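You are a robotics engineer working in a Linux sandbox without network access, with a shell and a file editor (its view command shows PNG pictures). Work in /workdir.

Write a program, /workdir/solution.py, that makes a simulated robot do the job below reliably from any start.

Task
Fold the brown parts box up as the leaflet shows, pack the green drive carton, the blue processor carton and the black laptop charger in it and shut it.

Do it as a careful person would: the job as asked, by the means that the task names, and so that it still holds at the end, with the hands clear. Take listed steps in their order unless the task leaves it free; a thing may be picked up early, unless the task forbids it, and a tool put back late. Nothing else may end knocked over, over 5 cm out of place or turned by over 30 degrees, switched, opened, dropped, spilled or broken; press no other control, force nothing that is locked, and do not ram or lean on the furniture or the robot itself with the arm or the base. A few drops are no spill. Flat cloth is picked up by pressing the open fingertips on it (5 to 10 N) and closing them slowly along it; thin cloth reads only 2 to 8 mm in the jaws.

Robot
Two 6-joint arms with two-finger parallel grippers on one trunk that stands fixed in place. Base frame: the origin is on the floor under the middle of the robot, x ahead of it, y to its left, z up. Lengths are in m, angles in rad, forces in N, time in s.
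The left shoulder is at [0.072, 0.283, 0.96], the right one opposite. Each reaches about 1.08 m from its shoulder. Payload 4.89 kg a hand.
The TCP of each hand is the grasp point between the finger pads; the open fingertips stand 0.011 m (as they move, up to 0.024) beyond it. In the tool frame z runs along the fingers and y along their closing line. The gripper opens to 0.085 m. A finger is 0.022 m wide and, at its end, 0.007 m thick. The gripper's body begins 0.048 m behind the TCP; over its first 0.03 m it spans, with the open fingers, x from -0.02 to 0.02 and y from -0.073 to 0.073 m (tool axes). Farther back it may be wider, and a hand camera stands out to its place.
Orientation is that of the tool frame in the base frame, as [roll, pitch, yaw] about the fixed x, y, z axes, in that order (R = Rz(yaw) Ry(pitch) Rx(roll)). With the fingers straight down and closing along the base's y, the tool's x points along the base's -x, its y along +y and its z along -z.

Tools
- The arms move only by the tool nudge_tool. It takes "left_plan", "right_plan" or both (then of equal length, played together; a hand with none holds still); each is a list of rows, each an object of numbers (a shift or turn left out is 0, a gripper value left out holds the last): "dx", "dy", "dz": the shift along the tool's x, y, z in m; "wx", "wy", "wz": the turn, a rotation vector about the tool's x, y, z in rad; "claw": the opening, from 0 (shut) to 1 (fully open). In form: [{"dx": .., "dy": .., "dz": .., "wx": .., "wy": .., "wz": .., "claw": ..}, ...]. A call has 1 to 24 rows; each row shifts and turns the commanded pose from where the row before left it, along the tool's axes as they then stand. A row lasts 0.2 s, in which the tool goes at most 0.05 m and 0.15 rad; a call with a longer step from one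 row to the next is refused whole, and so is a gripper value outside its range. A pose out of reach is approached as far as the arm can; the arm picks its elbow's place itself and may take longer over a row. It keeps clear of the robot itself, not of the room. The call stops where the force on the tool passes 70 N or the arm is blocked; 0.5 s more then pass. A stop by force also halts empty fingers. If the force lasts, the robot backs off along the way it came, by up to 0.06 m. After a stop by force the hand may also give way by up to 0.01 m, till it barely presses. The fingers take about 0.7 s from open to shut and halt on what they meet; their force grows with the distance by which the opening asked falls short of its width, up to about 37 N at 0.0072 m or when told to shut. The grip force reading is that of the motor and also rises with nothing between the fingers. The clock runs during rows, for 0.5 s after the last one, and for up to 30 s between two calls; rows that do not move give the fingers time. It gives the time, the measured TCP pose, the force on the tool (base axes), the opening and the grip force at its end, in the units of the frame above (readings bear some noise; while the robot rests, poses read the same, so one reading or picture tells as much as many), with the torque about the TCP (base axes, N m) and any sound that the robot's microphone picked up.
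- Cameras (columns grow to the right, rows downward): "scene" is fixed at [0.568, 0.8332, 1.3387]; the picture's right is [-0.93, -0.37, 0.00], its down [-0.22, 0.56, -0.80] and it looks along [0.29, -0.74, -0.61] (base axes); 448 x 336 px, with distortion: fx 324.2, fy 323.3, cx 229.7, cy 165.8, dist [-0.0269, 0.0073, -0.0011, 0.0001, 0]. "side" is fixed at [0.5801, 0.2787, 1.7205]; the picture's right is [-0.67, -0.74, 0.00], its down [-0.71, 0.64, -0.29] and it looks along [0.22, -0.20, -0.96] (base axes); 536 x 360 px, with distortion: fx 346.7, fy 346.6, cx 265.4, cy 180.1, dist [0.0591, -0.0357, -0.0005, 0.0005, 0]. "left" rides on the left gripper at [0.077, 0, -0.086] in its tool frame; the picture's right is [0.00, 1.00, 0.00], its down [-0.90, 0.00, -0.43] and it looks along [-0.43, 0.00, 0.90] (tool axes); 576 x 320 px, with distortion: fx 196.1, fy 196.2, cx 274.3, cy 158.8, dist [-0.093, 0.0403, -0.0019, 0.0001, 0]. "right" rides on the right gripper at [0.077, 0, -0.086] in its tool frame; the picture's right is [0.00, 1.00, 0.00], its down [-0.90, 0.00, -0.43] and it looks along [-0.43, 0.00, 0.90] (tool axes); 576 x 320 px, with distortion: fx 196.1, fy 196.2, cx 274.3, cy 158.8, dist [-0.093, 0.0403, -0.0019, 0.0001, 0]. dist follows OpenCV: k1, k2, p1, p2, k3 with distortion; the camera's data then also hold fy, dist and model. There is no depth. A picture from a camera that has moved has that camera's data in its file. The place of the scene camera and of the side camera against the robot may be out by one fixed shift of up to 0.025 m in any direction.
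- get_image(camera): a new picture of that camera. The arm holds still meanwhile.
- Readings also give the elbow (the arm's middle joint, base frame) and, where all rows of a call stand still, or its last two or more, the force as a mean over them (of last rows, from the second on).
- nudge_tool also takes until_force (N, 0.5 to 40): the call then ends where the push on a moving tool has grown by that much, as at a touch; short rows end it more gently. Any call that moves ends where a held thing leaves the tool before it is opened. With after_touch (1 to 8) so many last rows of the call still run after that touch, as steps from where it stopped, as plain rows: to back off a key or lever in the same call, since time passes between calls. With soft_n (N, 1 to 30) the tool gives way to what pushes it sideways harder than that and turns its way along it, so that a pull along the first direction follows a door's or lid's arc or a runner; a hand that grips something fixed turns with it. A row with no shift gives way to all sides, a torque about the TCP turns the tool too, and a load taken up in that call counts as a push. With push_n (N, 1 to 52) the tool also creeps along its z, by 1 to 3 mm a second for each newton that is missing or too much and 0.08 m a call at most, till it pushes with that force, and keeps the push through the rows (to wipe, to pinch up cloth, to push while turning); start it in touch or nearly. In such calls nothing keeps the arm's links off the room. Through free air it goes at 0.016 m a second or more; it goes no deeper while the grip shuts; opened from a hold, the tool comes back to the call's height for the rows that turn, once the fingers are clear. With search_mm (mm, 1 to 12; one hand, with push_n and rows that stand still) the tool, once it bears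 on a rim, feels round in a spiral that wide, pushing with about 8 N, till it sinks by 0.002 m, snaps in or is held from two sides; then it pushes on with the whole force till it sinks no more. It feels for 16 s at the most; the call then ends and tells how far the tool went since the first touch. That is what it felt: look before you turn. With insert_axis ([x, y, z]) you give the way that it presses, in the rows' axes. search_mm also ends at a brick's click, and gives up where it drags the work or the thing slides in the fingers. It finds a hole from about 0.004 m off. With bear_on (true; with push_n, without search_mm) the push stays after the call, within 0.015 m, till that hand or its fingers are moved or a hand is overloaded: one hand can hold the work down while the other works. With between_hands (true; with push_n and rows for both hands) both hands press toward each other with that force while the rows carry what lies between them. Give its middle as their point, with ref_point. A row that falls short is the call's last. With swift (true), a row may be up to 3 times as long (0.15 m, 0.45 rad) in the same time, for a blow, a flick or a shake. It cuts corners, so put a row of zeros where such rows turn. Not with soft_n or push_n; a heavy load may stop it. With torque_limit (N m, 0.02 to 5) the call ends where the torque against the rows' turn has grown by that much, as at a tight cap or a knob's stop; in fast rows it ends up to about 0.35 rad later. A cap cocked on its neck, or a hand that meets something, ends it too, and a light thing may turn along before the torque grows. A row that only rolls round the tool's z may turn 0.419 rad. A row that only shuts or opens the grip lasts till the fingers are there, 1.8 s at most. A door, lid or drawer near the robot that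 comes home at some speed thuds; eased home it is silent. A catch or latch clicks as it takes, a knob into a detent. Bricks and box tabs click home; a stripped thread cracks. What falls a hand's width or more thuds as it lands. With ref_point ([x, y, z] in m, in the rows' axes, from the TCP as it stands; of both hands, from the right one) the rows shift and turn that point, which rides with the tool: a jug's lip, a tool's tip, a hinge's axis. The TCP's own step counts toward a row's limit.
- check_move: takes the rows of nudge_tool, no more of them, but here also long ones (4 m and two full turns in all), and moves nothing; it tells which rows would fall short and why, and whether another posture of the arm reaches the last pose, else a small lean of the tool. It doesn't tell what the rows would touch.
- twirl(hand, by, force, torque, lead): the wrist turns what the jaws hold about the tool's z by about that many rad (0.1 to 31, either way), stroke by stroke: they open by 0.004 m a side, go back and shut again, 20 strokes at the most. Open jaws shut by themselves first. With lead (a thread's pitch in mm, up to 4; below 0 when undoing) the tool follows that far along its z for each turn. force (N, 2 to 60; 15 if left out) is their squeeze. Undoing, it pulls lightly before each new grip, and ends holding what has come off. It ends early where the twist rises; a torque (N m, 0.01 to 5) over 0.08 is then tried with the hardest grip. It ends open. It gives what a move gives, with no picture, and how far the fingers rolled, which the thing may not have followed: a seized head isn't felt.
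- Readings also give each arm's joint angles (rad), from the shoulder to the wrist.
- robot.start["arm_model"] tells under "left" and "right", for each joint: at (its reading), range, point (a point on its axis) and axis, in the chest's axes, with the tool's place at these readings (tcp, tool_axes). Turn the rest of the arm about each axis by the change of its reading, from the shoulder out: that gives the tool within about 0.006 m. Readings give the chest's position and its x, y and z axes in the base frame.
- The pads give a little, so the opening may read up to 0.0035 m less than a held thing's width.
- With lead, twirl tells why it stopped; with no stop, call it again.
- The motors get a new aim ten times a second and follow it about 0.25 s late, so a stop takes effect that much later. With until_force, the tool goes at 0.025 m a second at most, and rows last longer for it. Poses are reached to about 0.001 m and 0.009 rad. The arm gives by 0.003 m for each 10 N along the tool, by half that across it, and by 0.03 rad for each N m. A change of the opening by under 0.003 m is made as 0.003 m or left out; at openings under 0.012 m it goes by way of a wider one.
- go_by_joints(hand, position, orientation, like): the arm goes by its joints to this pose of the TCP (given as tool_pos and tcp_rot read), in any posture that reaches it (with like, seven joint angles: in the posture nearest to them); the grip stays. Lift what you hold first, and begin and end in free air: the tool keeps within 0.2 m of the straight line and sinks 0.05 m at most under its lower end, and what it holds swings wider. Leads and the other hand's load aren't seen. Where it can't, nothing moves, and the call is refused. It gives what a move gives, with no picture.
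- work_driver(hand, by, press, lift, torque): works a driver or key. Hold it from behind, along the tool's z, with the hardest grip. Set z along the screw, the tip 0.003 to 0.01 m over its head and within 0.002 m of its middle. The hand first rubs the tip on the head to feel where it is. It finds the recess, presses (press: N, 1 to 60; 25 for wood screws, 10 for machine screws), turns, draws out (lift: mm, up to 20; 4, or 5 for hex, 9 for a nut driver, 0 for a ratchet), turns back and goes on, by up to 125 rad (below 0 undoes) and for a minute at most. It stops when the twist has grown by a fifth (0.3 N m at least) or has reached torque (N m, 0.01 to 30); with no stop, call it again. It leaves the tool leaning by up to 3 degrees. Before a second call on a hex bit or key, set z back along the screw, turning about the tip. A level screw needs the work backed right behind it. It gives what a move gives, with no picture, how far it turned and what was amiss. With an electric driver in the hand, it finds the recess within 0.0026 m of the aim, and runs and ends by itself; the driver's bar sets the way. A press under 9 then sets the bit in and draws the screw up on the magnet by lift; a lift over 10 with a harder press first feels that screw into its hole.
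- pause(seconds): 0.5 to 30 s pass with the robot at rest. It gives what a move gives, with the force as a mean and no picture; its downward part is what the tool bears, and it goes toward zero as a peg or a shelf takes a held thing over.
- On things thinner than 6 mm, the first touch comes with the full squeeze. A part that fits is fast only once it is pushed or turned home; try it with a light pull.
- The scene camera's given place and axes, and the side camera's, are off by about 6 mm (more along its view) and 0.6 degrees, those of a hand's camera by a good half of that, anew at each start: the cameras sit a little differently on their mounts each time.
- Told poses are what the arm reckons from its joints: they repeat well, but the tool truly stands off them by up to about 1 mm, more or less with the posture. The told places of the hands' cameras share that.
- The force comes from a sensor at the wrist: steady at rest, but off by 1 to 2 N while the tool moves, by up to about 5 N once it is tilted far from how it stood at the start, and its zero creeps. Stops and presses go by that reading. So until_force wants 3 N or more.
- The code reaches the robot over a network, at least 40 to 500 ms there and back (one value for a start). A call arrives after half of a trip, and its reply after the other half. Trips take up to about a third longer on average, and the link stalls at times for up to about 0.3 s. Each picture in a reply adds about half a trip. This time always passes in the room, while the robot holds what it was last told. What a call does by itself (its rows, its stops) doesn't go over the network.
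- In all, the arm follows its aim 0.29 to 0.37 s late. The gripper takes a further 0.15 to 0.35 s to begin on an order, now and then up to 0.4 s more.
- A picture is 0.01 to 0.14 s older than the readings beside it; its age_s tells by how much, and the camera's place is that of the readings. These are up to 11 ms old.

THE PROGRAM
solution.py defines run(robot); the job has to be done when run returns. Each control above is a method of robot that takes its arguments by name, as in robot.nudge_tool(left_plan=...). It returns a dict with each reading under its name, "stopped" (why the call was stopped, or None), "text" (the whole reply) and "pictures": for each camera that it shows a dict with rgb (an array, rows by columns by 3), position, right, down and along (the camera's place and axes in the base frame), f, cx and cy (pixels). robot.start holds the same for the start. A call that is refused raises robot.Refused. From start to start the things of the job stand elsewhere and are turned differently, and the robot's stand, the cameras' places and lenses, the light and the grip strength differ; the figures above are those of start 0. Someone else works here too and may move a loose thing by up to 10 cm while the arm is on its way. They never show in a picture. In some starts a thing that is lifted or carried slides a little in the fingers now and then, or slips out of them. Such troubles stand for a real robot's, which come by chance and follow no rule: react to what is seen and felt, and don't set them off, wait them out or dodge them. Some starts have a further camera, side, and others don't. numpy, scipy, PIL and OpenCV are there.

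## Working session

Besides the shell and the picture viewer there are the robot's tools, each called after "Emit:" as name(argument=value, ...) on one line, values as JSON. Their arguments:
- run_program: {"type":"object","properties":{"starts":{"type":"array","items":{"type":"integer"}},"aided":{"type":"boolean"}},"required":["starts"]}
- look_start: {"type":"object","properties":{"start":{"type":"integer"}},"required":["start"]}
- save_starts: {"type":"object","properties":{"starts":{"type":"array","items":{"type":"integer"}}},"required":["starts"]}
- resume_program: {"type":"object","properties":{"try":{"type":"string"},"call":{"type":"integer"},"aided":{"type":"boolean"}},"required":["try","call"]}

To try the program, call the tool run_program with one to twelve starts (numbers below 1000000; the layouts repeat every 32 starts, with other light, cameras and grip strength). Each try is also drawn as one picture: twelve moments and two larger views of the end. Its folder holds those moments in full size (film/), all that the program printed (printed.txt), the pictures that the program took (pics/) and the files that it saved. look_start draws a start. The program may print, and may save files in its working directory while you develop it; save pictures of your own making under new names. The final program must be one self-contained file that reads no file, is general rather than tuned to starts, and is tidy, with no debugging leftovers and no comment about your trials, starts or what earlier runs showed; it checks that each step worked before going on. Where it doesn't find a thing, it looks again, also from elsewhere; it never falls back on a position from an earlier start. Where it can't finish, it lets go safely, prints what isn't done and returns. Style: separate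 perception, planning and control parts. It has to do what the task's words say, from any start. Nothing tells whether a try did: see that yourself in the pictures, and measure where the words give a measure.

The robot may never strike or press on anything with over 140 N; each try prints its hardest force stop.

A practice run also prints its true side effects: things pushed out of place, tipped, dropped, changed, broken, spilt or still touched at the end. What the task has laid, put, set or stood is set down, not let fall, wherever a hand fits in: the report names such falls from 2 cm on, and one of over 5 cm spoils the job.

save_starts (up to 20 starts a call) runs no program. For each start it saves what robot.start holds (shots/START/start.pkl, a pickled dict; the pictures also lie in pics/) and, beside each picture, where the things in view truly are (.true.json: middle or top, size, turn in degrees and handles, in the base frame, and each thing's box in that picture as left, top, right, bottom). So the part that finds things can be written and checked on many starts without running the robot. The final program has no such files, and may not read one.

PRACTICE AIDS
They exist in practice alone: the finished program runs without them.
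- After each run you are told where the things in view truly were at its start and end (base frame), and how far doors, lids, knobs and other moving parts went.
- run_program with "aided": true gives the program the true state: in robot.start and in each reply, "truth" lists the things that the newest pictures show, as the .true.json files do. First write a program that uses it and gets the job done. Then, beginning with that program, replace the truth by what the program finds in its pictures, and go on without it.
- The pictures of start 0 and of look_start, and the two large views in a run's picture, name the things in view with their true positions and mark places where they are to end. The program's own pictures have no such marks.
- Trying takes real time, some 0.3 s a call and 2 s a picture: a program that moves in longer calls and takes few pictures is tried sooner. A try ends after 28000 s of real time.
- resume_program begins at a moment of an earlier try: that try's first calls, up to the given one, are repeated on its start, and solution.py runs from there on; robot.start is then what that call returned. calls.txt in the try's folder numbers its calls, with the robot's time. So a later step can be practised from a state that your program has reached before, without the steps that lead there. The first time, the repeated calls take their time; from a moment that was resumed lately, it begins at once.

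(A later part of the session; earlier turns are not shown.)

```bash
cd /workdir && ls && ls dev dev/src && wc -l dev/src/*.py && cat dev/build.py && cat dev/exp.py
```

```text
dev
pics
runs
shots
solution.py
start0
tmp
dev:
build.py
cols.py
e.py
exp.py
last
lay.py
off.py
rect.py
show.py
spy.py
src
t_survey.py
t_survey2.py
v.py
xlib.py

dev/src:
1_shapes.py
2_perception.py
3_planning.py
4_control.py
5_job.py
  180 dev/src/1_shapes.py
  394 dev/src/2_perception.py
  362 dev/src/3_planning.py
  162 dev/src/4_control.py
  511 dev/src/5_job.py
 1609 total
"""build.py final | build.py UNTIL [RUN K] [lenient] [tries=N]"""
import sys,glob,json
src=''.join(open(f).read() for f in sorted(glob.glob('/workdir/dev/src/*.py')))
a=sys.argv[1:]
if a[0]!='final':
    exp='exp' in a; a=[x for x in a if x!='exp']; len_='lenient' in a; tr=[x for x in a if x.startswith('tries=')]; a=[x for x in a if x!='lenient' and x not in tr]; res=None
    if len(a)>1:
        d=glob.glob('/workdir/runs/%s*'%a[1])[0]; res=json.load(open(d+'/states.json'))[a[2]]; print('resume',d.split('/')[-1],'call',res['n'])
    src+=open('/workdir/dev/spy.py').read()+'UNTIL=%s; LENIENT=%s; RESUME=%r\n'%(a[0],len_,res)+('TRIES=%s\n'%tr[0][6:] if tr else '')
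if a[0]!='final' and exp: src+=open('/workdir/dev/exp.py').read()
compile(src,'s','exec'); open('/workdir/solution.py','w').write(src)
def T(job,tag,t=0.6):
    job.hands.wait(t)
    b=SPY.T; LOG('   >>',tag,'z %.1f'%job.hands.way('left',job.box).tip[2],'F',V(job.hands.force('left',job.box),2),'R',V(job.hands.force('right',job.box),2),' '.join('%s=%.1f'%(ABBR[k],b[k]['now']) for k in ('back wall','lid','lid flap','left lid wing','right lid wing','left back ear','front wall')),'tot %.1f'%(b['back wall']['now']+b['lid']['now']))
def wing_crease(name, side):
    return Crease(name, side * LID_HALF_WIDTH * X + 230 * Y, side * X, TUCK, attitude(), 142, 33, 84)
def flap_crease():
    return Crease('flap', FLAP_HINGE * Y, Y, TUCK, attitude(-90), 136, 33, 82)
def flap_push(lid, flap, radius=33, lean=30):
    point = folded('flap', {'back': 90, 'lid': lid, 'flap': flap}, (FLAP_HINGE + radius) * Y)
    return Way(point - FLANK * spoke(Y, lean), attitude(90, lean, -90))
def shut(self):
    hands, box = self.hands, self.box
    hands.hold('right', box, (0, -83, 54), attitude(90, 30, -90), 20)
    sweep = [lid_push(*stop) for stop in SHUTTING_SWEEP]
    behind = sweep[0].moved(25 * Y)
    hands.hover(box, left=[behind.at_height(220), behind])
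    hands.move(box, left=sweep[:8], step=8)
    for w in [lid_push(90,40,90,22)]+sweep[8:9]+[lid_push(90,50,95,19)]+sweep[9:11]:
        if hands.move(box, left=w, step=8, until_force=15): LOG('touch'); T(self,'caught'); return
        T(self,'sweep')
    hands.aim['right']=hands.pose('right')
    hands.hover(box, right=[Way(np.array([0,-85,60]),attitude(90,30,-90)),Way(np.array([0,-105,62]),attitude(90,30,-90)),flap_push(62,82).moved(-14*Y)],step=8); T(self,'free')
    for f in (86,92,100):
        hands.move(box,right=flap_push(62,f),step=4); T(self,'flap%d'%f)
    for (l,r),f,fr in (((69,112),103,33),((75,118),100,30),((81,122),93,16)):
        hands.move(box,left=lid_push(90,l,r,15),right=flap_push(l,f,fr),step=4); T(self,'tuck%d'%l)
    hands.hover(box,right=Way(np.array([0,-110,70]),attitude(90,30,-90)),step=8); T(self,'off')
    for w in sweep[-2:]:
        hands.move(box,left=w,step=4); T(self,'sweep')
    hands.press('left', box, sweep[-1], -UP, 8, 12); T(self,'pressed')
    hands.wait(15)
    for z in (56,62,80,150):
        hands.move(box,left=sweep[-1].at_height(z),step=2 if z<100 else 20); T(self,'up')
    for k in range(5): T(self,'rest',20)
Job.shut=shut
Job.pack=lambda s,t:None
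Job.push_in=lambda s:None
```

```bash
cd /workdir && cat dev/src/1_*.py
```

```text
"""Fold the parts box, pack the two cartons and the charger in it and shut it.

The file has five parts: shapes, perception, planning, control and the job.
Lengths are in mm, angles in degrees and forces in N, except at the robot's interface.

The box's frame lies on the bench under the middle of its floor, with y toward the lid.
The bench's frame lies at its near right corner, with x away from the robot.
"""
import itertools
import re
from collections import namedtuple
from contextlib import suppress
from functools import partial

import cv2
import numpy as np
from scipy.optimize import least_squares
from scipy.spatial.transform import Rotation

# ======================================================================================
# Shapes
# ======================================================================================

X, Y, UP = np.eye(3)


class Setback(Exception):
    """A step did not work out."""


def about(axis, angle):
    return Rotation.from_rotvec(np.radians(angle) * np.asarray(axis, float)).as_matrix()


def wrap(angle, period=360.0):
    return (angle + period / 2) % period - period / 2


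def spoke(out, angle):
    """The level direction `out`, raised by `angle`."""
    return np.cos(np.radians(angle)) * out + np.sin(np.radians(angle)) * UP


def rectangle(x0, x1, y0, y1):
    return [(x0, y0), (x1, y0), (x1, y1), (x0, y1)]


def along_outline(corners, spacing):
    """Evenly spread points (z = 0) on a polygon's edges, and the edges' directions there."""
    corners = np.c_[np.array(corners, float), np.zeros(len(corners))]
    points, directions = [], []
    for start, end in zip(corners, np.roll(corners, -1, axis=0)):
        length = np.linalg.norm(end - start)
        count = int(np.ceil(length / spacing))
        points.append(start + np.outer((np.arange(count) + 0.5) / count, end - start))
        directions.append(np.tile((end - start) / length, (count, 1)))
    return np.vstack(points), np.vstack(directions)


def tip_reach(gap):
    """How far the fingertips stand beyond the TCP: they swing back as they open."""
    return np.sqrt(57.5 ** 2 - (gap / 2 - 5.6) ** 2) - 33.5


class Frame(namedtuple('Frame', 'x y z yaw')):
    """A level frame, given in the robot's base frame."""

    @property
    def origin(self):
        return np.array(self[:3])

    @property
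    def turn(self):
        return about(UP, self.yaw)

    def world(self, points):
        return np.asarray(points, float) @ self.turn.T + self.origin

    def local(self, points):
        return (np.asarray(points, float) - self.origin) @ self.turn

    def child(self, x, y, yaw=0.0, z=0.0):
        """The frame that lies at this place in this frame."""
        return Frame(*self.world([x, y, z]), self.yaw + yaw)

    def place_of(self, other):
        """x, y and yaw of another frame in this one."""
        return np.append(self.local(other.origin)[:2], wrap(other.yaw - self.yaw))


BASE = Frame(0.0, 0.0, 0.0, 0.0)

# The blank. Hinges lie in the middle of the card's thickness.
CARD = 3.0
HALF_WIDTH, HALF_DEPTH, WALL = 91.5, 76.5, 51.0
EAR_HINGE, WALL_TOP, LID, LID_HALF_WIDTH, TUCK = 73.1, 7.0, 143.0, 87.0, 42.0
LID_HINGE = HALF_DEPTH + WALL
FLAP_HINGE = LID_HINGE + LID
NEAR, FAR = -1, 1

Panel = namedtuple('Panel', 'parent hinge out corners')


def make_panels():
    def across(parent, hinge, end, half_width, end_half_width):
        corners = [(-half_width, hinge), (half_width, hinge), (end_half_width, end), (-end_half_width, end)]
        return Panel(parent, hinge * Y, np.sign(hinge) * Y, corners)

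    roll = LID_HINGE + WALL_TOP
    panels = {
        'floor': Panel(None, HALF_DEPTH * Y, -Y, rectangle(-HALF_WIDTH, HALF_WIDTH, -HALF_DEPTH, HALF_DEPTH)),
        'front': across('floor', -HALF_DEPTH, -LID_HINGE, HALF_WIDTH, HALF_WIDTH),
        'top': across('front', -LID_HINGE, -roll, 88.5, 88.5),
        'inner': across('top', -roll, -184.0, 88.5, 86.0),
        'back': across('floor', HALF_DEPTH, LID_HINGE, HALF_WIDTH, HALF_WIDTH),
        'lid': across('back', LID_HINGE, FLAP_HINGE, LID_HALF_WIDTH, LID_HALF_WIDTH),
        'flap': across('lid', FLAP_HINGE, FLAP_HINGE + TUCK, 82.0, 71.0),
    }
    wing = [(87, 133), (100, 140), (115, 157), (129, 181), (129, 248), (87, 264)]
    for name, side in (('near', NEAR), ('far', FAR)):
        def mirrored(corners):
            return [(side * x, y) for x, y in corners]

        wall = rectangle(HALF_WIDTH, HALF_WIDTH + WALL, -EAR_HINGE, EAR_HINGE)
        panels[name + ' side'] = Panel('floor', side * HALF_WIDTH * X, side * X, mirrored(wall))
        panels[name + ' wing'] = Panel('lid', side * LID_HALF_WIDTH * X, side * X, mirrored(wing))
        panels[name + ' tab'] = Panel('inner', -184.0 * Y, -Y, mirrored(rectangle(33, 67, -187, -184)))
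        for place, end, tip in (('front', -1, 133.0), ('back', 1, 131.0)):
            ear = [(94.5, EAR_HINGE), (141, EAR_HINGE), (141, tip - 20), (131, tip), (94.5, tip)]
            panels[f'{name} {place} ear'] = Panel(name + ' side', end * EAR_HINGE * Y, end * Y,
                                                  mirrored([(x, end * y) for x, y in ear]))
    return panels


PANELS = make_panels()
BLANK_MIDDLE = 63.0


def folded(name, bends, points):
    """Where points of a panel of the flat blank are once the hinges are bent by `bends`.

    A bend of the floor tips the whole box over the floor's back edge.
    """
    while name:
        panel = PANELS[name]
        if bends.get(name):
            pivot = panel.hinge + CARD / 2 * UP
            points = (points - pivot) @ about(np.cross(panel.out, UP), bends[name]).T + pivot
        name = panel.parent
    return points


def slab(corners, height):
    """The corners of a polygon that is drawn up to a height."""
    return np.array([(x, y, z) for z in (0.0, height) for x, y in corners], float)


class Thing(namedtuple('Thing', 'name colour length width height grip squeeze grip_height berth')):
    """A thing to pack. It is gripped over its `grip` side, which then lies along the box's x."""

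    @property
    def corners(self):
        return rectangle(-self.length / 2, self.length / 2, -self.width / 2, self.width / 2)

    @property
    def period(self):
        """The least turn that leaves its shape as it was."""
        return 90.0 if self.length == self.width else 180.0

    @property
    def grip_yaw(self):
        """The hand's yaw in the thing's frame."""
        return 0.0 if self.grip == self.width else 90.0


THINGS = (
    Thing('green drive carton', 'green', 100.0, 40.0, 18.0, 40.0, 2.5, 6.0, (-42.0, 2.0)),
    Thing('blue processor carton', 'blue', 55.0, 55.0, 20.0, 55.0, 2.5, 7.0, (28.0, 33.0)),
    Thing('black laptop charger', 'black', 72.0, 44.0, 26.0, 72.0, 6.0, 11.0, (28.0, -28.0)),
)
```

```bash
cd /workdir && cat dev/src/2_*.py
```

```text
# ======================================================================================
# Perception
# ======================================================================================

BENCH_HEIGHT = 740.0        # first guess; the height is then felt with the fingertips
CELL = 4.0                  # of the plan view
CARD_BLUE_TO_RED = 0.66     # of card, against the bench's white
MOUNT_SPREAD = np.array([3.0] * 3 + [np.radians(0.4)] * 3)
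SPRINGY = ('floor', 'near side', 'far side', 'front', 'back', 'lid', 'near wing', 'far wing')

# Edge points of the box that were found in a view: the panel and flat place of each,
# where it was seen, the edge's normal in the picture and how much it counts.
Marks = namedtuple('Marks', 'view panel flat seen normal weight')
BoxFit = namedtuple('BoxFit', 'frame bends marks')


def sample(image, pixels):
    pixels = np.asarray(pixels, np.float32)
    flat = pixels.reshape(-1, pixels.shape[-2], 2)
    values = cv2.remap(image, flat, None, cv2.INTER_LINEAR, borderMode=cv2.BORDER_CONSTANT)
    return values.reshape(pixels.shape[:-1] + image.shape[2:])


def draw_hulls(shape, point_sets, scale=1.0):
    """A mask of the convex hulls of sets of pixels."""
    mask = np.zeros((int(shape[0] * scale), int(shape[1] * scale)), np.uint8)
    for pixels in point_sets:
        pixels = np.clip((pixels + 0.5) * scale - 0.5, -8000, 8000)
        cv2.fillConvexPoly(mask, cv2.convexHull(np.int32(np.round(pixels * 16))), 1, shift=4)
    return mask


def disc(radius):
    return cv2.getStructuringElement(cv2.MORPH_ELLIPSE, (2 * radius + 1, 2 * radius + 1))


class View:
    """A hand camera's picture. `mount` is how far that camera sits off its told place."""

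    def __init__(self, picture, mount, tcp, turn, gap):
        self.picture, self.mount = picture, mount
        self.place = 1000 * np.array(picture['position'])
        self.axes = np.array([picture['right'], picture['down'], picture['along']], float)
        rgb = np.asarray(picture['rgb'], np.float32) + 4
        self.shape = rgb.shape[:2]
        self.free = 1 - np.float32(cv2.dilate(self.hand_mask(tcp, turn, gap), disc(4)))
        self.free[:2] = self.free[-2:] = self.free[:, :2] = self.free[:, -2:] = 0
        self.rgb = rgb / self.bench_white(rgb)
        self.uncard = self.rgb[..., 2] - CARD_BLUE_TO_RED * self.rgb[..., 0]
        red, green, blue = np.moveaxis(np.log(cv2.GaussianBlur(self.rgb, (0, 0), 0.7)), -1, 0)
        bright, warm, leafy = (red + green + blue) / 3, red - blue, green - (red + blue) / 2
        self.colours = {
            'bench': (bright > -0.36) & (warm > -0.13) & (warm < 0.2) & (abs(leafy) < 0.07),
            'card': (warm > 0.27) & (bright > -1.3) & (leafy < 0.16),
            'green': (green - red > 0.17) & (green - blue > 0.07) & (bright > -2.4),
            'blue': (warm < -0.22) & (blue - green > 0.03) & (bright > -2.4),
            'black': (bright < -1.05) & (warm > -0.27) & (leafy < 0.25),
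        }
        self.card_signs = np.where(self.colours['card'], 1, np.float32(self.colours['black']) - 1) * self.free

    def hand_mask(self, tcp, turn, gap):
        half, end = gap / 2, tip_reach(gap)
        parts = [itertools.product((-38, 38), (-26, 26), (-90, -58))]
        for side in (-1, 1):
            tip = [*itertools.product((-11, 11), side * (half + np.array([0, 7])), (end,))]
            joint = [*itertools.product((-14, 14), side * (half + np.array([0, 24])), (end - 40,))]
            inner = [*itertools.product((-19, 19), side * (half + np.array([0, 12])), (end - 48,))]
            knuckle = [*itertools.product((-20, 20), side * np.array([5, 74]), (-66,))]
            parts += [tip + joint, joint + inner + knuckle]
        return draw_hulls(self.shape, [self.project(tcp + np.array(list(part)) @ turn.T) for part in parts])

    def bench_white(self, rgb):
        """The colour of the bench top: that of the brightest wide patch at the bench's height."""
        x, y = np.meshgrid(np.arange(540.0, 980.0, 6), np.arange(-360.0, 700.0, 6))
        pixels = self.project(np.dstack([x, y, np.full_like(x, BENCH_HEIGHT)]))
        colours = sample(cv2.blur(rgb, (5, 5)), pixels)[sample(self.free, pixels) > 0.99]
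        if len(colours) < 100:
            colours = rgb.reshape(-1, 3)
        return np.median(colours[colours[:, 2] >= np.percentile(colours[:, 2], 88)], axis=0)

    def project(self, points, mount=None):
        mount = self.mount if mount is None else mount
        local = (points - self.place) @ self.axes.T - mount[:3]
        local = local @ Rotation.from_rotvec(mount[3:]).as_matrix()
        depth = np.maximum(local[..., 2], 1.0)
        x, y = np.clip(local[..., 0] / depth, -3, 3), np.clip(local[..., 1] / depth, -3, 3)
        lens = self.picture
        k1, k2, p1, p2, k3 = lens.get('dist', (0.0,) * 5)
        r2 = x * x + y * y
        radial = 1 + r2 * (k1 + r2 * (k2 + r2 * k3))
        u = x * radial + 2 * p1 * x * y + p2 * (r2 + 2 * x * x)
        v = y * radial + 2 * p2 * x * y + p1 * (r2 + 2 * y * y)
        return np.stack([lens['f'] * u + lens['cx'], lens.get('fy', lens['f']) * v + lens['cy']], -1)

    def shows(self, colour, points):
        """For each point: 1 where it has this colour, -1 where it has not, 0 where it isn't in view."""
        pixels = self.project(points)
        return (2 * sample(np.float32(self.colours[colour]), pixels) - 1) * (sample(self.free, pixels) > 0.99)

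    def normals(self, points, directions):
        """The pixels of points on edges, and the edges' normals in the picture."""
        pixels = self.project(points)
        along = self.project(points + directions) - pixels
        along /= np.maximum(np.linalg.norm(along, axis=1, keepdims=True), 1e-9)
        return pixels, along[:, ::-1] * [1, -1]

    def find_steps(self, signal, pixels, normals, reach):
        """Searches along each normal for where `signal` steps up.

        Gives the pixel, the step's height (0 where there is none) and the level below it.
        """
        spans = np.arange(-reach - 3, reach + 3.1, 0.5)
        lines = pixels[:, None] + spans[:, None] * normals[:, None]
        aside = normals[:, None, ::-1] * [1, -1]
        profile = np.mean([sample(signal, lines + k * aside) for k in (-1.5, 0, 1.5)], axis=0)
        windows = np.lib.stride_tricks.sliding_window_view(profile, 13, axis=1)
        free = np.lib.stride_tricks.sliding_window_view(sample(self.free, lines), 13, axis=1).min(2) > 0.99
        slope = (windows[..., 7:10].mean(2) - windows[..., 3:6].mean(2)) * free
        rows, best = np.arange(len(pixels)), np.argmax(slope * (1 - 0.4 * abs(spans[6:-6]) / reach), axis=1)
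        window = windows[rows, best]
        low, high = window[:, :3].mean(1), window[:, -3:].mean(1)
        height = np.where(free[rows, best], np.maximum(high - low, 0), 0)
        share = np.clip((window[:, 2:-2] - low[:, None]) / np.maximum(height, 1e-3)[:, None], 0, 1)
        offset = spans[6:-6][best] + 0.5 * (4.5 - share.sum(1))
        return pixels + offset[:, None] * normals, height, low


def plan_grid(frame, x_span, y_span, z=0.0):
    x, y = np.meshgrid(np.arange(*x_span, CELL), np.arange(*y_span, CELL), indexing='ij')
    return frame.world(np.dstack([x, y, np.full_like(x, z)]))


def match_shape(evidence, polygons, yaws):
    """The best match of a flat shape in a plan view: share of the full score, row, column, yaw."""
    half = int(max(np.linalg.norm(corners, axis=1).max() for corners in polygons) / CELL) + 5
    padded = np.pad(np.float32(evidence), half)
    best = (-np.inf, 0, 0, 0.0)
    for yaw in yaws:
        turned = [(np.array(corners) @ about(UP, yaw)[:2, :2].T)[:, ::-1] / CELL + half for corners in polygons]
        shape = draw_hulls((2 * half + 1,) * 2, turned)
        kernel = 2 * np.float32(shape) - cv2.dilate(shape, disc(3))
        score = cv2.matchTemplate(padded, kernel, cv2.TM_CCORR) / abs(kernel).sum()
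        row, column = np.unravel_index(np.argmax(score), score.shape)
        best = max(best, (score[row, column], row, column, yaw))
    return best


def find_bench(views, height):
    """The frame of the bench's near right corner."""
    def first_rise(grid, axis):
        blue = np.concatenate([np.where(view.shows('card', grid) < -0.9, sample(view.rgb[..., 2], view.project(grid)), 0)
                               for view in views], axis=1 - axis)
        lines = [line[line > 0] for line in np.moveaxis(blue, axis, 0)]
        profile = [np.percentile(line, 70) if len(line) > 12 else np.nan for line in lines]
        windows = np.lib.stride_tricks.sliding_window_view(profile, 8)
        rise = np.nan_to_num((windows[:, 5:].mean(1) - windows[:, :3].mean(1)) * (windows[:, 5:].mean(1) > 0.7))
        if rise.max() < 0.12:
            raise Setback("the bench's edges aren't in view")
        return np.take(grid, np.argmax(rise) + 4, axis)[0, axis] - CELL / 2

    level = Frame(0.0, 0.0, height, 0.0)
    near = first_rise(plan_grid(level, (440, 760), (-150, 600)), 0)
    right = first_rise(plan_grid(level, (near + 8, near + 160), (-480, 20)), 1)
    return fit_bench(views, Frame(near, right, height, 0.0))


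def fit_bench(views, bench):
    near = np.outer(np.arange(20.0, 800.0, 8), Y)
    right = np.outer(np.arange(20.0, 320.0, 8), X)
    edge = np.vstack([near, right])
    inward = np.vstack([np.tile(X, (len(near), 1)), np.tile(Y, (len(right), 1))])
    for reach in (8, 3):
        found = []
        for view in views:
            points = bench.world(edge)
            pixels, normals = view.normals(points, np.cross(inward, UP) @ bench.turn.T)
            normals *= np.sign(np.sum((view.project(bench.world(edge + inward)) - pixels) * normals, 1))[:, None]
            seen, height, low = view.find_steps(view.rgb[..., 2], pixels, normals, reach)
            from_above = (bench.local(view.place) - edge) * inward @ np.ones(3) > 0
            keep = (height > 0.12) & (low + height > 0.65)
            found.append((view, edge[keep], seen[keep], normals[keep], np.where(from_above, 1.0, 0.3)[keep]))

        def misfit(step):
            return np.concatenate([weight * np.sum((view.project(bench.child(*step).world(points)) - seen) * normals, 1)
                                   for view, points, seen, normals, weight in found] + [step / 100])

        bench = bench.child(*least_squares(misfit, np.zeros(3), loss='cauchy', f_scale=0.5).x)
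    return bench


def find_blank(views, bench):
    """The flat blank, wherever it lies on the bench."""
    grid = plan_grid(bench, (-120, 520), (-40, 900), CARD)
    evidence = np.clip(sum(view.shows('card', grid) for view in views), -1, 1) * (bench.local(grid)[..., 0] > 0)
    polygons = [np.array(panel.corners) - [0, BLANK_MIDDLE] for panel in PANELS.values()]
    score, row, column, yaw = match_shape(evidence, polygons, np.arange(0.0, 360.0, 3))
    if score < 0.45:
        raise Setback("the flat box isn't in view")
    middle = Frame(*grid[row, column, :2], bench.z, bench.yaw + yaw)
    return fit_box(views, middle.child(0, -BLANK_MIDDLE), {})


def box_hulls(view, frame, bends, names=PANELS):
    return [view.project(frame.world(folded(name, bends, slab(PANELS[name].corners, CARD)))) for name in names]


def mark_outline(view, frame, bends, reach):
    """Finds the box's outline in a view, near where it is expected."""
    names, flats, points, directions, hulls = [], [], [], [], []
    for name, panel in PANELS.items():
        edge, along = along_outline(panel.corners, 5.0)
        flat, along = np.vstack([edge, edge + CARD * UP]), np.vstack([along, along])
        placed = frame.world(folded(name, bends, flat))
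        names += [name] * len(flat)
        flats.append(flat)
        points.append(placed)
        directions.append(frame.world(folded(name, bends, flat + along)) - placed)
        hulls.append(view.project(placed))
    hulls = [np.vstack(pair) for pair in zip(hulls, box_hulls(view, frame, bends))]
    pixels, normals = view.normals(np.vstack(points), np.vstack(directions))
    mask = np.float32(draw_hulls(view.shape, hulls, 4))

    def covered(offset):
        return sample(mask, (pixels + offset * normals + 0.5) * 4 - 0.5) > 0.5

    normals *= np.where(covered(0.5), -1, 1)[:, None]
    outer = covered(-0.5) & covered(-2.5) & ~covered(0.5) & ~covered(2) & ~covered(4)
    outer &= sample(view.free, pixels) > 0.99
    if not outer.any():
        return Marks(view, np.array([], str), np.zeros((0, 3)), np.zeros((0, 2)), np.zeros((0, 2)), np.zeros(0))
    seen, height, low = view.find_steps(view.uncard, pixels[outer], normals[outer], reach)
    weight = np.where((height > 0.06) & (low < 0.09), np.minimum(height / 0.25, 1), 0)
    return Marks(view, np.array(names)[outer], np.vstack(flats)[outer], seen, normals[outer], weight)


def mark_errors(marks, frame, bends, mount=None):
    """By how many pixels the box, so placed and bent, misses each mark."""
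    points = marks.flat.copy()
    for name in set(marks.panel):
        points[marks.panel == name] = folded(name, bends, marks.flat[marks.panel == name])
    return np.sum((marks.view.project(frame.world(points), mount) - marks.seen) * marks.normal, 1)


def fit_box(views, frame, bends, loose=()):
    """Fits the box's place, and the bends of the `loose` hinges, to its outline in the views."""
    for reach in (10, 6, 3, 2):
        marks = [mark_outline(view, frame, bends, reach) for view in views]

        def state(step):
            return frame.child(*step[:3]), {**bends, **{name: bends[name] + by for name, by in zip(loose, step[3:])}}

        def misfit(step):
            return np.concatenate([each.weight * mark_errors(each, *state(step)) for each in marks] + [step / 30])

        frame, bends = state(least_squares(misfit, np.zeros(3 + len(loose)), loss='cauchy', f_scale=reach / 4,
                                           max_nfev=15).x)
    return BoxFit(frame, bends, marks)


def support(fit):
    """The share of the box's outline that is seen where the fit has it."""
    hits = np.concatenate([(each.weight > 0) & (abs(mark_errors(each, fit.frame, fit.bends)) < 1.3) for each in fit.marks])
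    return hits.sum() / max(len(hits), 60)


def card_cover(views, frame, bends):
    """By how many pixels the box's shape covers more card than anything else."""
    return sum(np.sum(view.card_signs[draw_hulls(view.shape, box_hulls(view, frame, bends)) > 0]) for view in views)


def climb(score, frame, steps):
    """Shifts and turns a frame, in ever smaller steps, as long as that raises its score."""
    for step in steps:
        for _ in range(8):
            moves = [np.zeros(3)] + [sign * axis for axis in np.diag(step) for sign in (-1, 1)]
            best = int(np.argmax([score(frame.child(*move)) for move in moves]))
            if best == 0:
                break
            frame = frame.child(*moves[best])
    return frame


def find_box(views, frame, bends):
    """The partly folded box, at or near this frame. Once its back wall is bent, it may lie tipped onto its lid."""
    shapes = [{**bends, 'floor': tilt} for tilt in {0, bends.get('back', 0)}]

    def best_fit(start):
        fits = [fit_box(views, start(shape), shape, [name for name in SPRINGY if shape.get(name)]) for shape in shapes]
        return max(fits, key=support)

    fit = best_fit(lambda shape: frame)
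    if support(fit) < 0.6:
        steps = np.outer([30, 12, 5], [1, 1, 0.35])
        fit = max(fit, best_fit(lambda shape: climb(partial(card_cover, views, bends=shape), frame, steps)), key=support)
    if support(fit) < 0.45:
        raise Setback("the box doesn't look as it should")
    return fit


def looks_bent(views, frame, bends, name):
    """Whether no much smaller bend of this hinge explains the views better."""
    scores = [card_cover(views, frame, {**bends, name: angle}) for angle in np.arange(bends[name] + 15, -8, -15)]
    return max(scores[:3]) > max(scores) - 150


def calibrate(groups, mounts):
    """Corrects the cameras' `mounts` from groups of views, each of the flat blank at rest in one place."""
    sides = list(mounts)
    frames = [frame for frame, _ in groups]
    for reach in (6, 3, 2):
        marks = [[mark_outline(view, frame, {}, reach) for view in views] for frame, (_, views) in zip(frames, groups)]

        def state(values):
            trial = {id(mounts[side]): values[6 * i:6 * i + 6] * MOUNT_SPREAD for i, side in enumerate(sides)}
            steps = values[6 * len(sides):].reshape(-1, 3)
            return trial, [frame.child(*step) for frame, step in zip(frames, steps)]

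        def misfit(values):
            trial, placed = state(values)
            return np.concatenate([each.weight * mark_errors(each, frame, {}, trial[id(each.view.mount)])
                                   for frame, group in zip(placed, marks) for each in group]
                                  + [values[:6 * len(sides)] / 2])

        start = np.concatenate([mounts[side] / MOUNT_SPREAD for side in sides] + [np.zeros(3 * len(frames))])
        trial, frames = state(least_squares(misfit, start, loss='soft_l1', f_scale=0.4, max_nfev=25).x)
        for mount in mounts.values():
            mount[:] = trial[id(mount)]
    return frames


def find_thing(views, thing, area, x_span, y_span):
    """The frame of a thing that stands in this part of `area`, or None."""
    grid = plan_grid(area, x_span, y_span, thing.height * 0.75)
    yaws = np.arange(0.0, thing.period, 10)
    found = []
    for view in views:
        lettering = int(np.clip(8 * view.picture['f'] / (view.place[2] - area.z), 4, 12))
        mask = cv2.morphologyEx(np.uint8(view.colours[thing.colour]), cv2.MORPH_CLOSE, disc(lettering))
        evidence = (2 * np.float32(mask) - 1) * view.free
        score, row, column, yaw = match_shape(sample(evidence, view.project(grid)), [thing.corners], yaws)
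        if score > 0.25:
            found.append(fit_thing(view, thing, evidence, Frame(*grid[row, column, :2], area.z, area.yaw + yaw)))
    quality, frame = max(found, default=(0.0, None))
    return frame if quality > 0.6 else None


def fit_thing(view, thing, evidence, frame):
    """Moves a block until its outline covers the most evidence. Gives the fit's quality and the frame."""
    block = slab(thing.corners, thing.height)
    pixels = view.project(frame.world(block))
    corner = np.floor(pixels.min(0)) - 16
    width, height = np.int32(np.minimum(np.ptp(pixels, axis=0), 300) + 32)
    patch = np.dstack(np.meshgrid((np.arange(3 * width) - 1) / 3, (np.arange(3 * height) - 1) / 3)) + corner
    patch, free = sample(evidence, patch), sample(view.free, patch)

    def cover(trial):
        return draw_hulls((height, width), [view.project(trial.world(block)) - corner], 3)

    frame = climb(lambda trial: np.sum(patch * cover(trial)), frame, np.outer([4, 2, 1, 0.5], [1, 1, 1]))
    inside = cover(frame)
    rim = cv2.dilate(inside, disc(12)) - inside
    filled = np.sum(patch * inside) / max(np.sum(free * inside), 0.7 * inside.sum(), 1)
    return filled - np.sum(np.maximum(patch, 0) * rim) / max(rim.sum(), 1), frame


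class Clearance:
    """How far places on the bench are from whatever stands there, other than the blank."""

    X_SPAN, Y_SPAN = (-320, 520), (-120, 1000)

    def __init__(self, views, bench, blank, things):
        grid = plan_grid(bench, self.X_SPAN, self.Y_SPAN)
        places = bench.local(grid)
        free = np.any([view.shows('bench', grid) > 0.5 for view in views], axis=0) & (places[..., 1] > 0)
        free |= places[..., 0] < 2 * CELL
        free |= cv2.dilate(self.footprint(bench, blank, [panel.corners for panel in PANELS.values()]), disc(2)) > 0
        taken = cv2.morphologyEx(np.uint8(~free), cv2.MORPH_OPEN, disc(2))
        for thing, frame in things.items():
            taken |= self.footprint(bench, frame, [thing.corners])
        self.distance = CELL * (cv2.distanceTransform(1 - taken, cv2.DIST_L2, 5)
                                - cv2.distanceTransform(taken, cv2.DIST_L2, 5))

    def pixels(self, places):
        return (places[..., 1::-1] - [self.Y_SPAN[0], self.X_SPAN[0]]) / CELL

    def footprint(self, bench, frame, polygons):
        shape = (np.ptp(self.X_SPAN) / CELL, np.ptp(self.Y_SPAN) / CELL)
        return draw_hulls(shape, [self.pixels(bench.local(frame.world(slab(corners, 0)))) for corners in polygons])

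    def at(self, places):
        """The clearance at places in the bench's frame; below 0 inside an obstacle."""
        return sample(self.distance, self.pixels(places))
```

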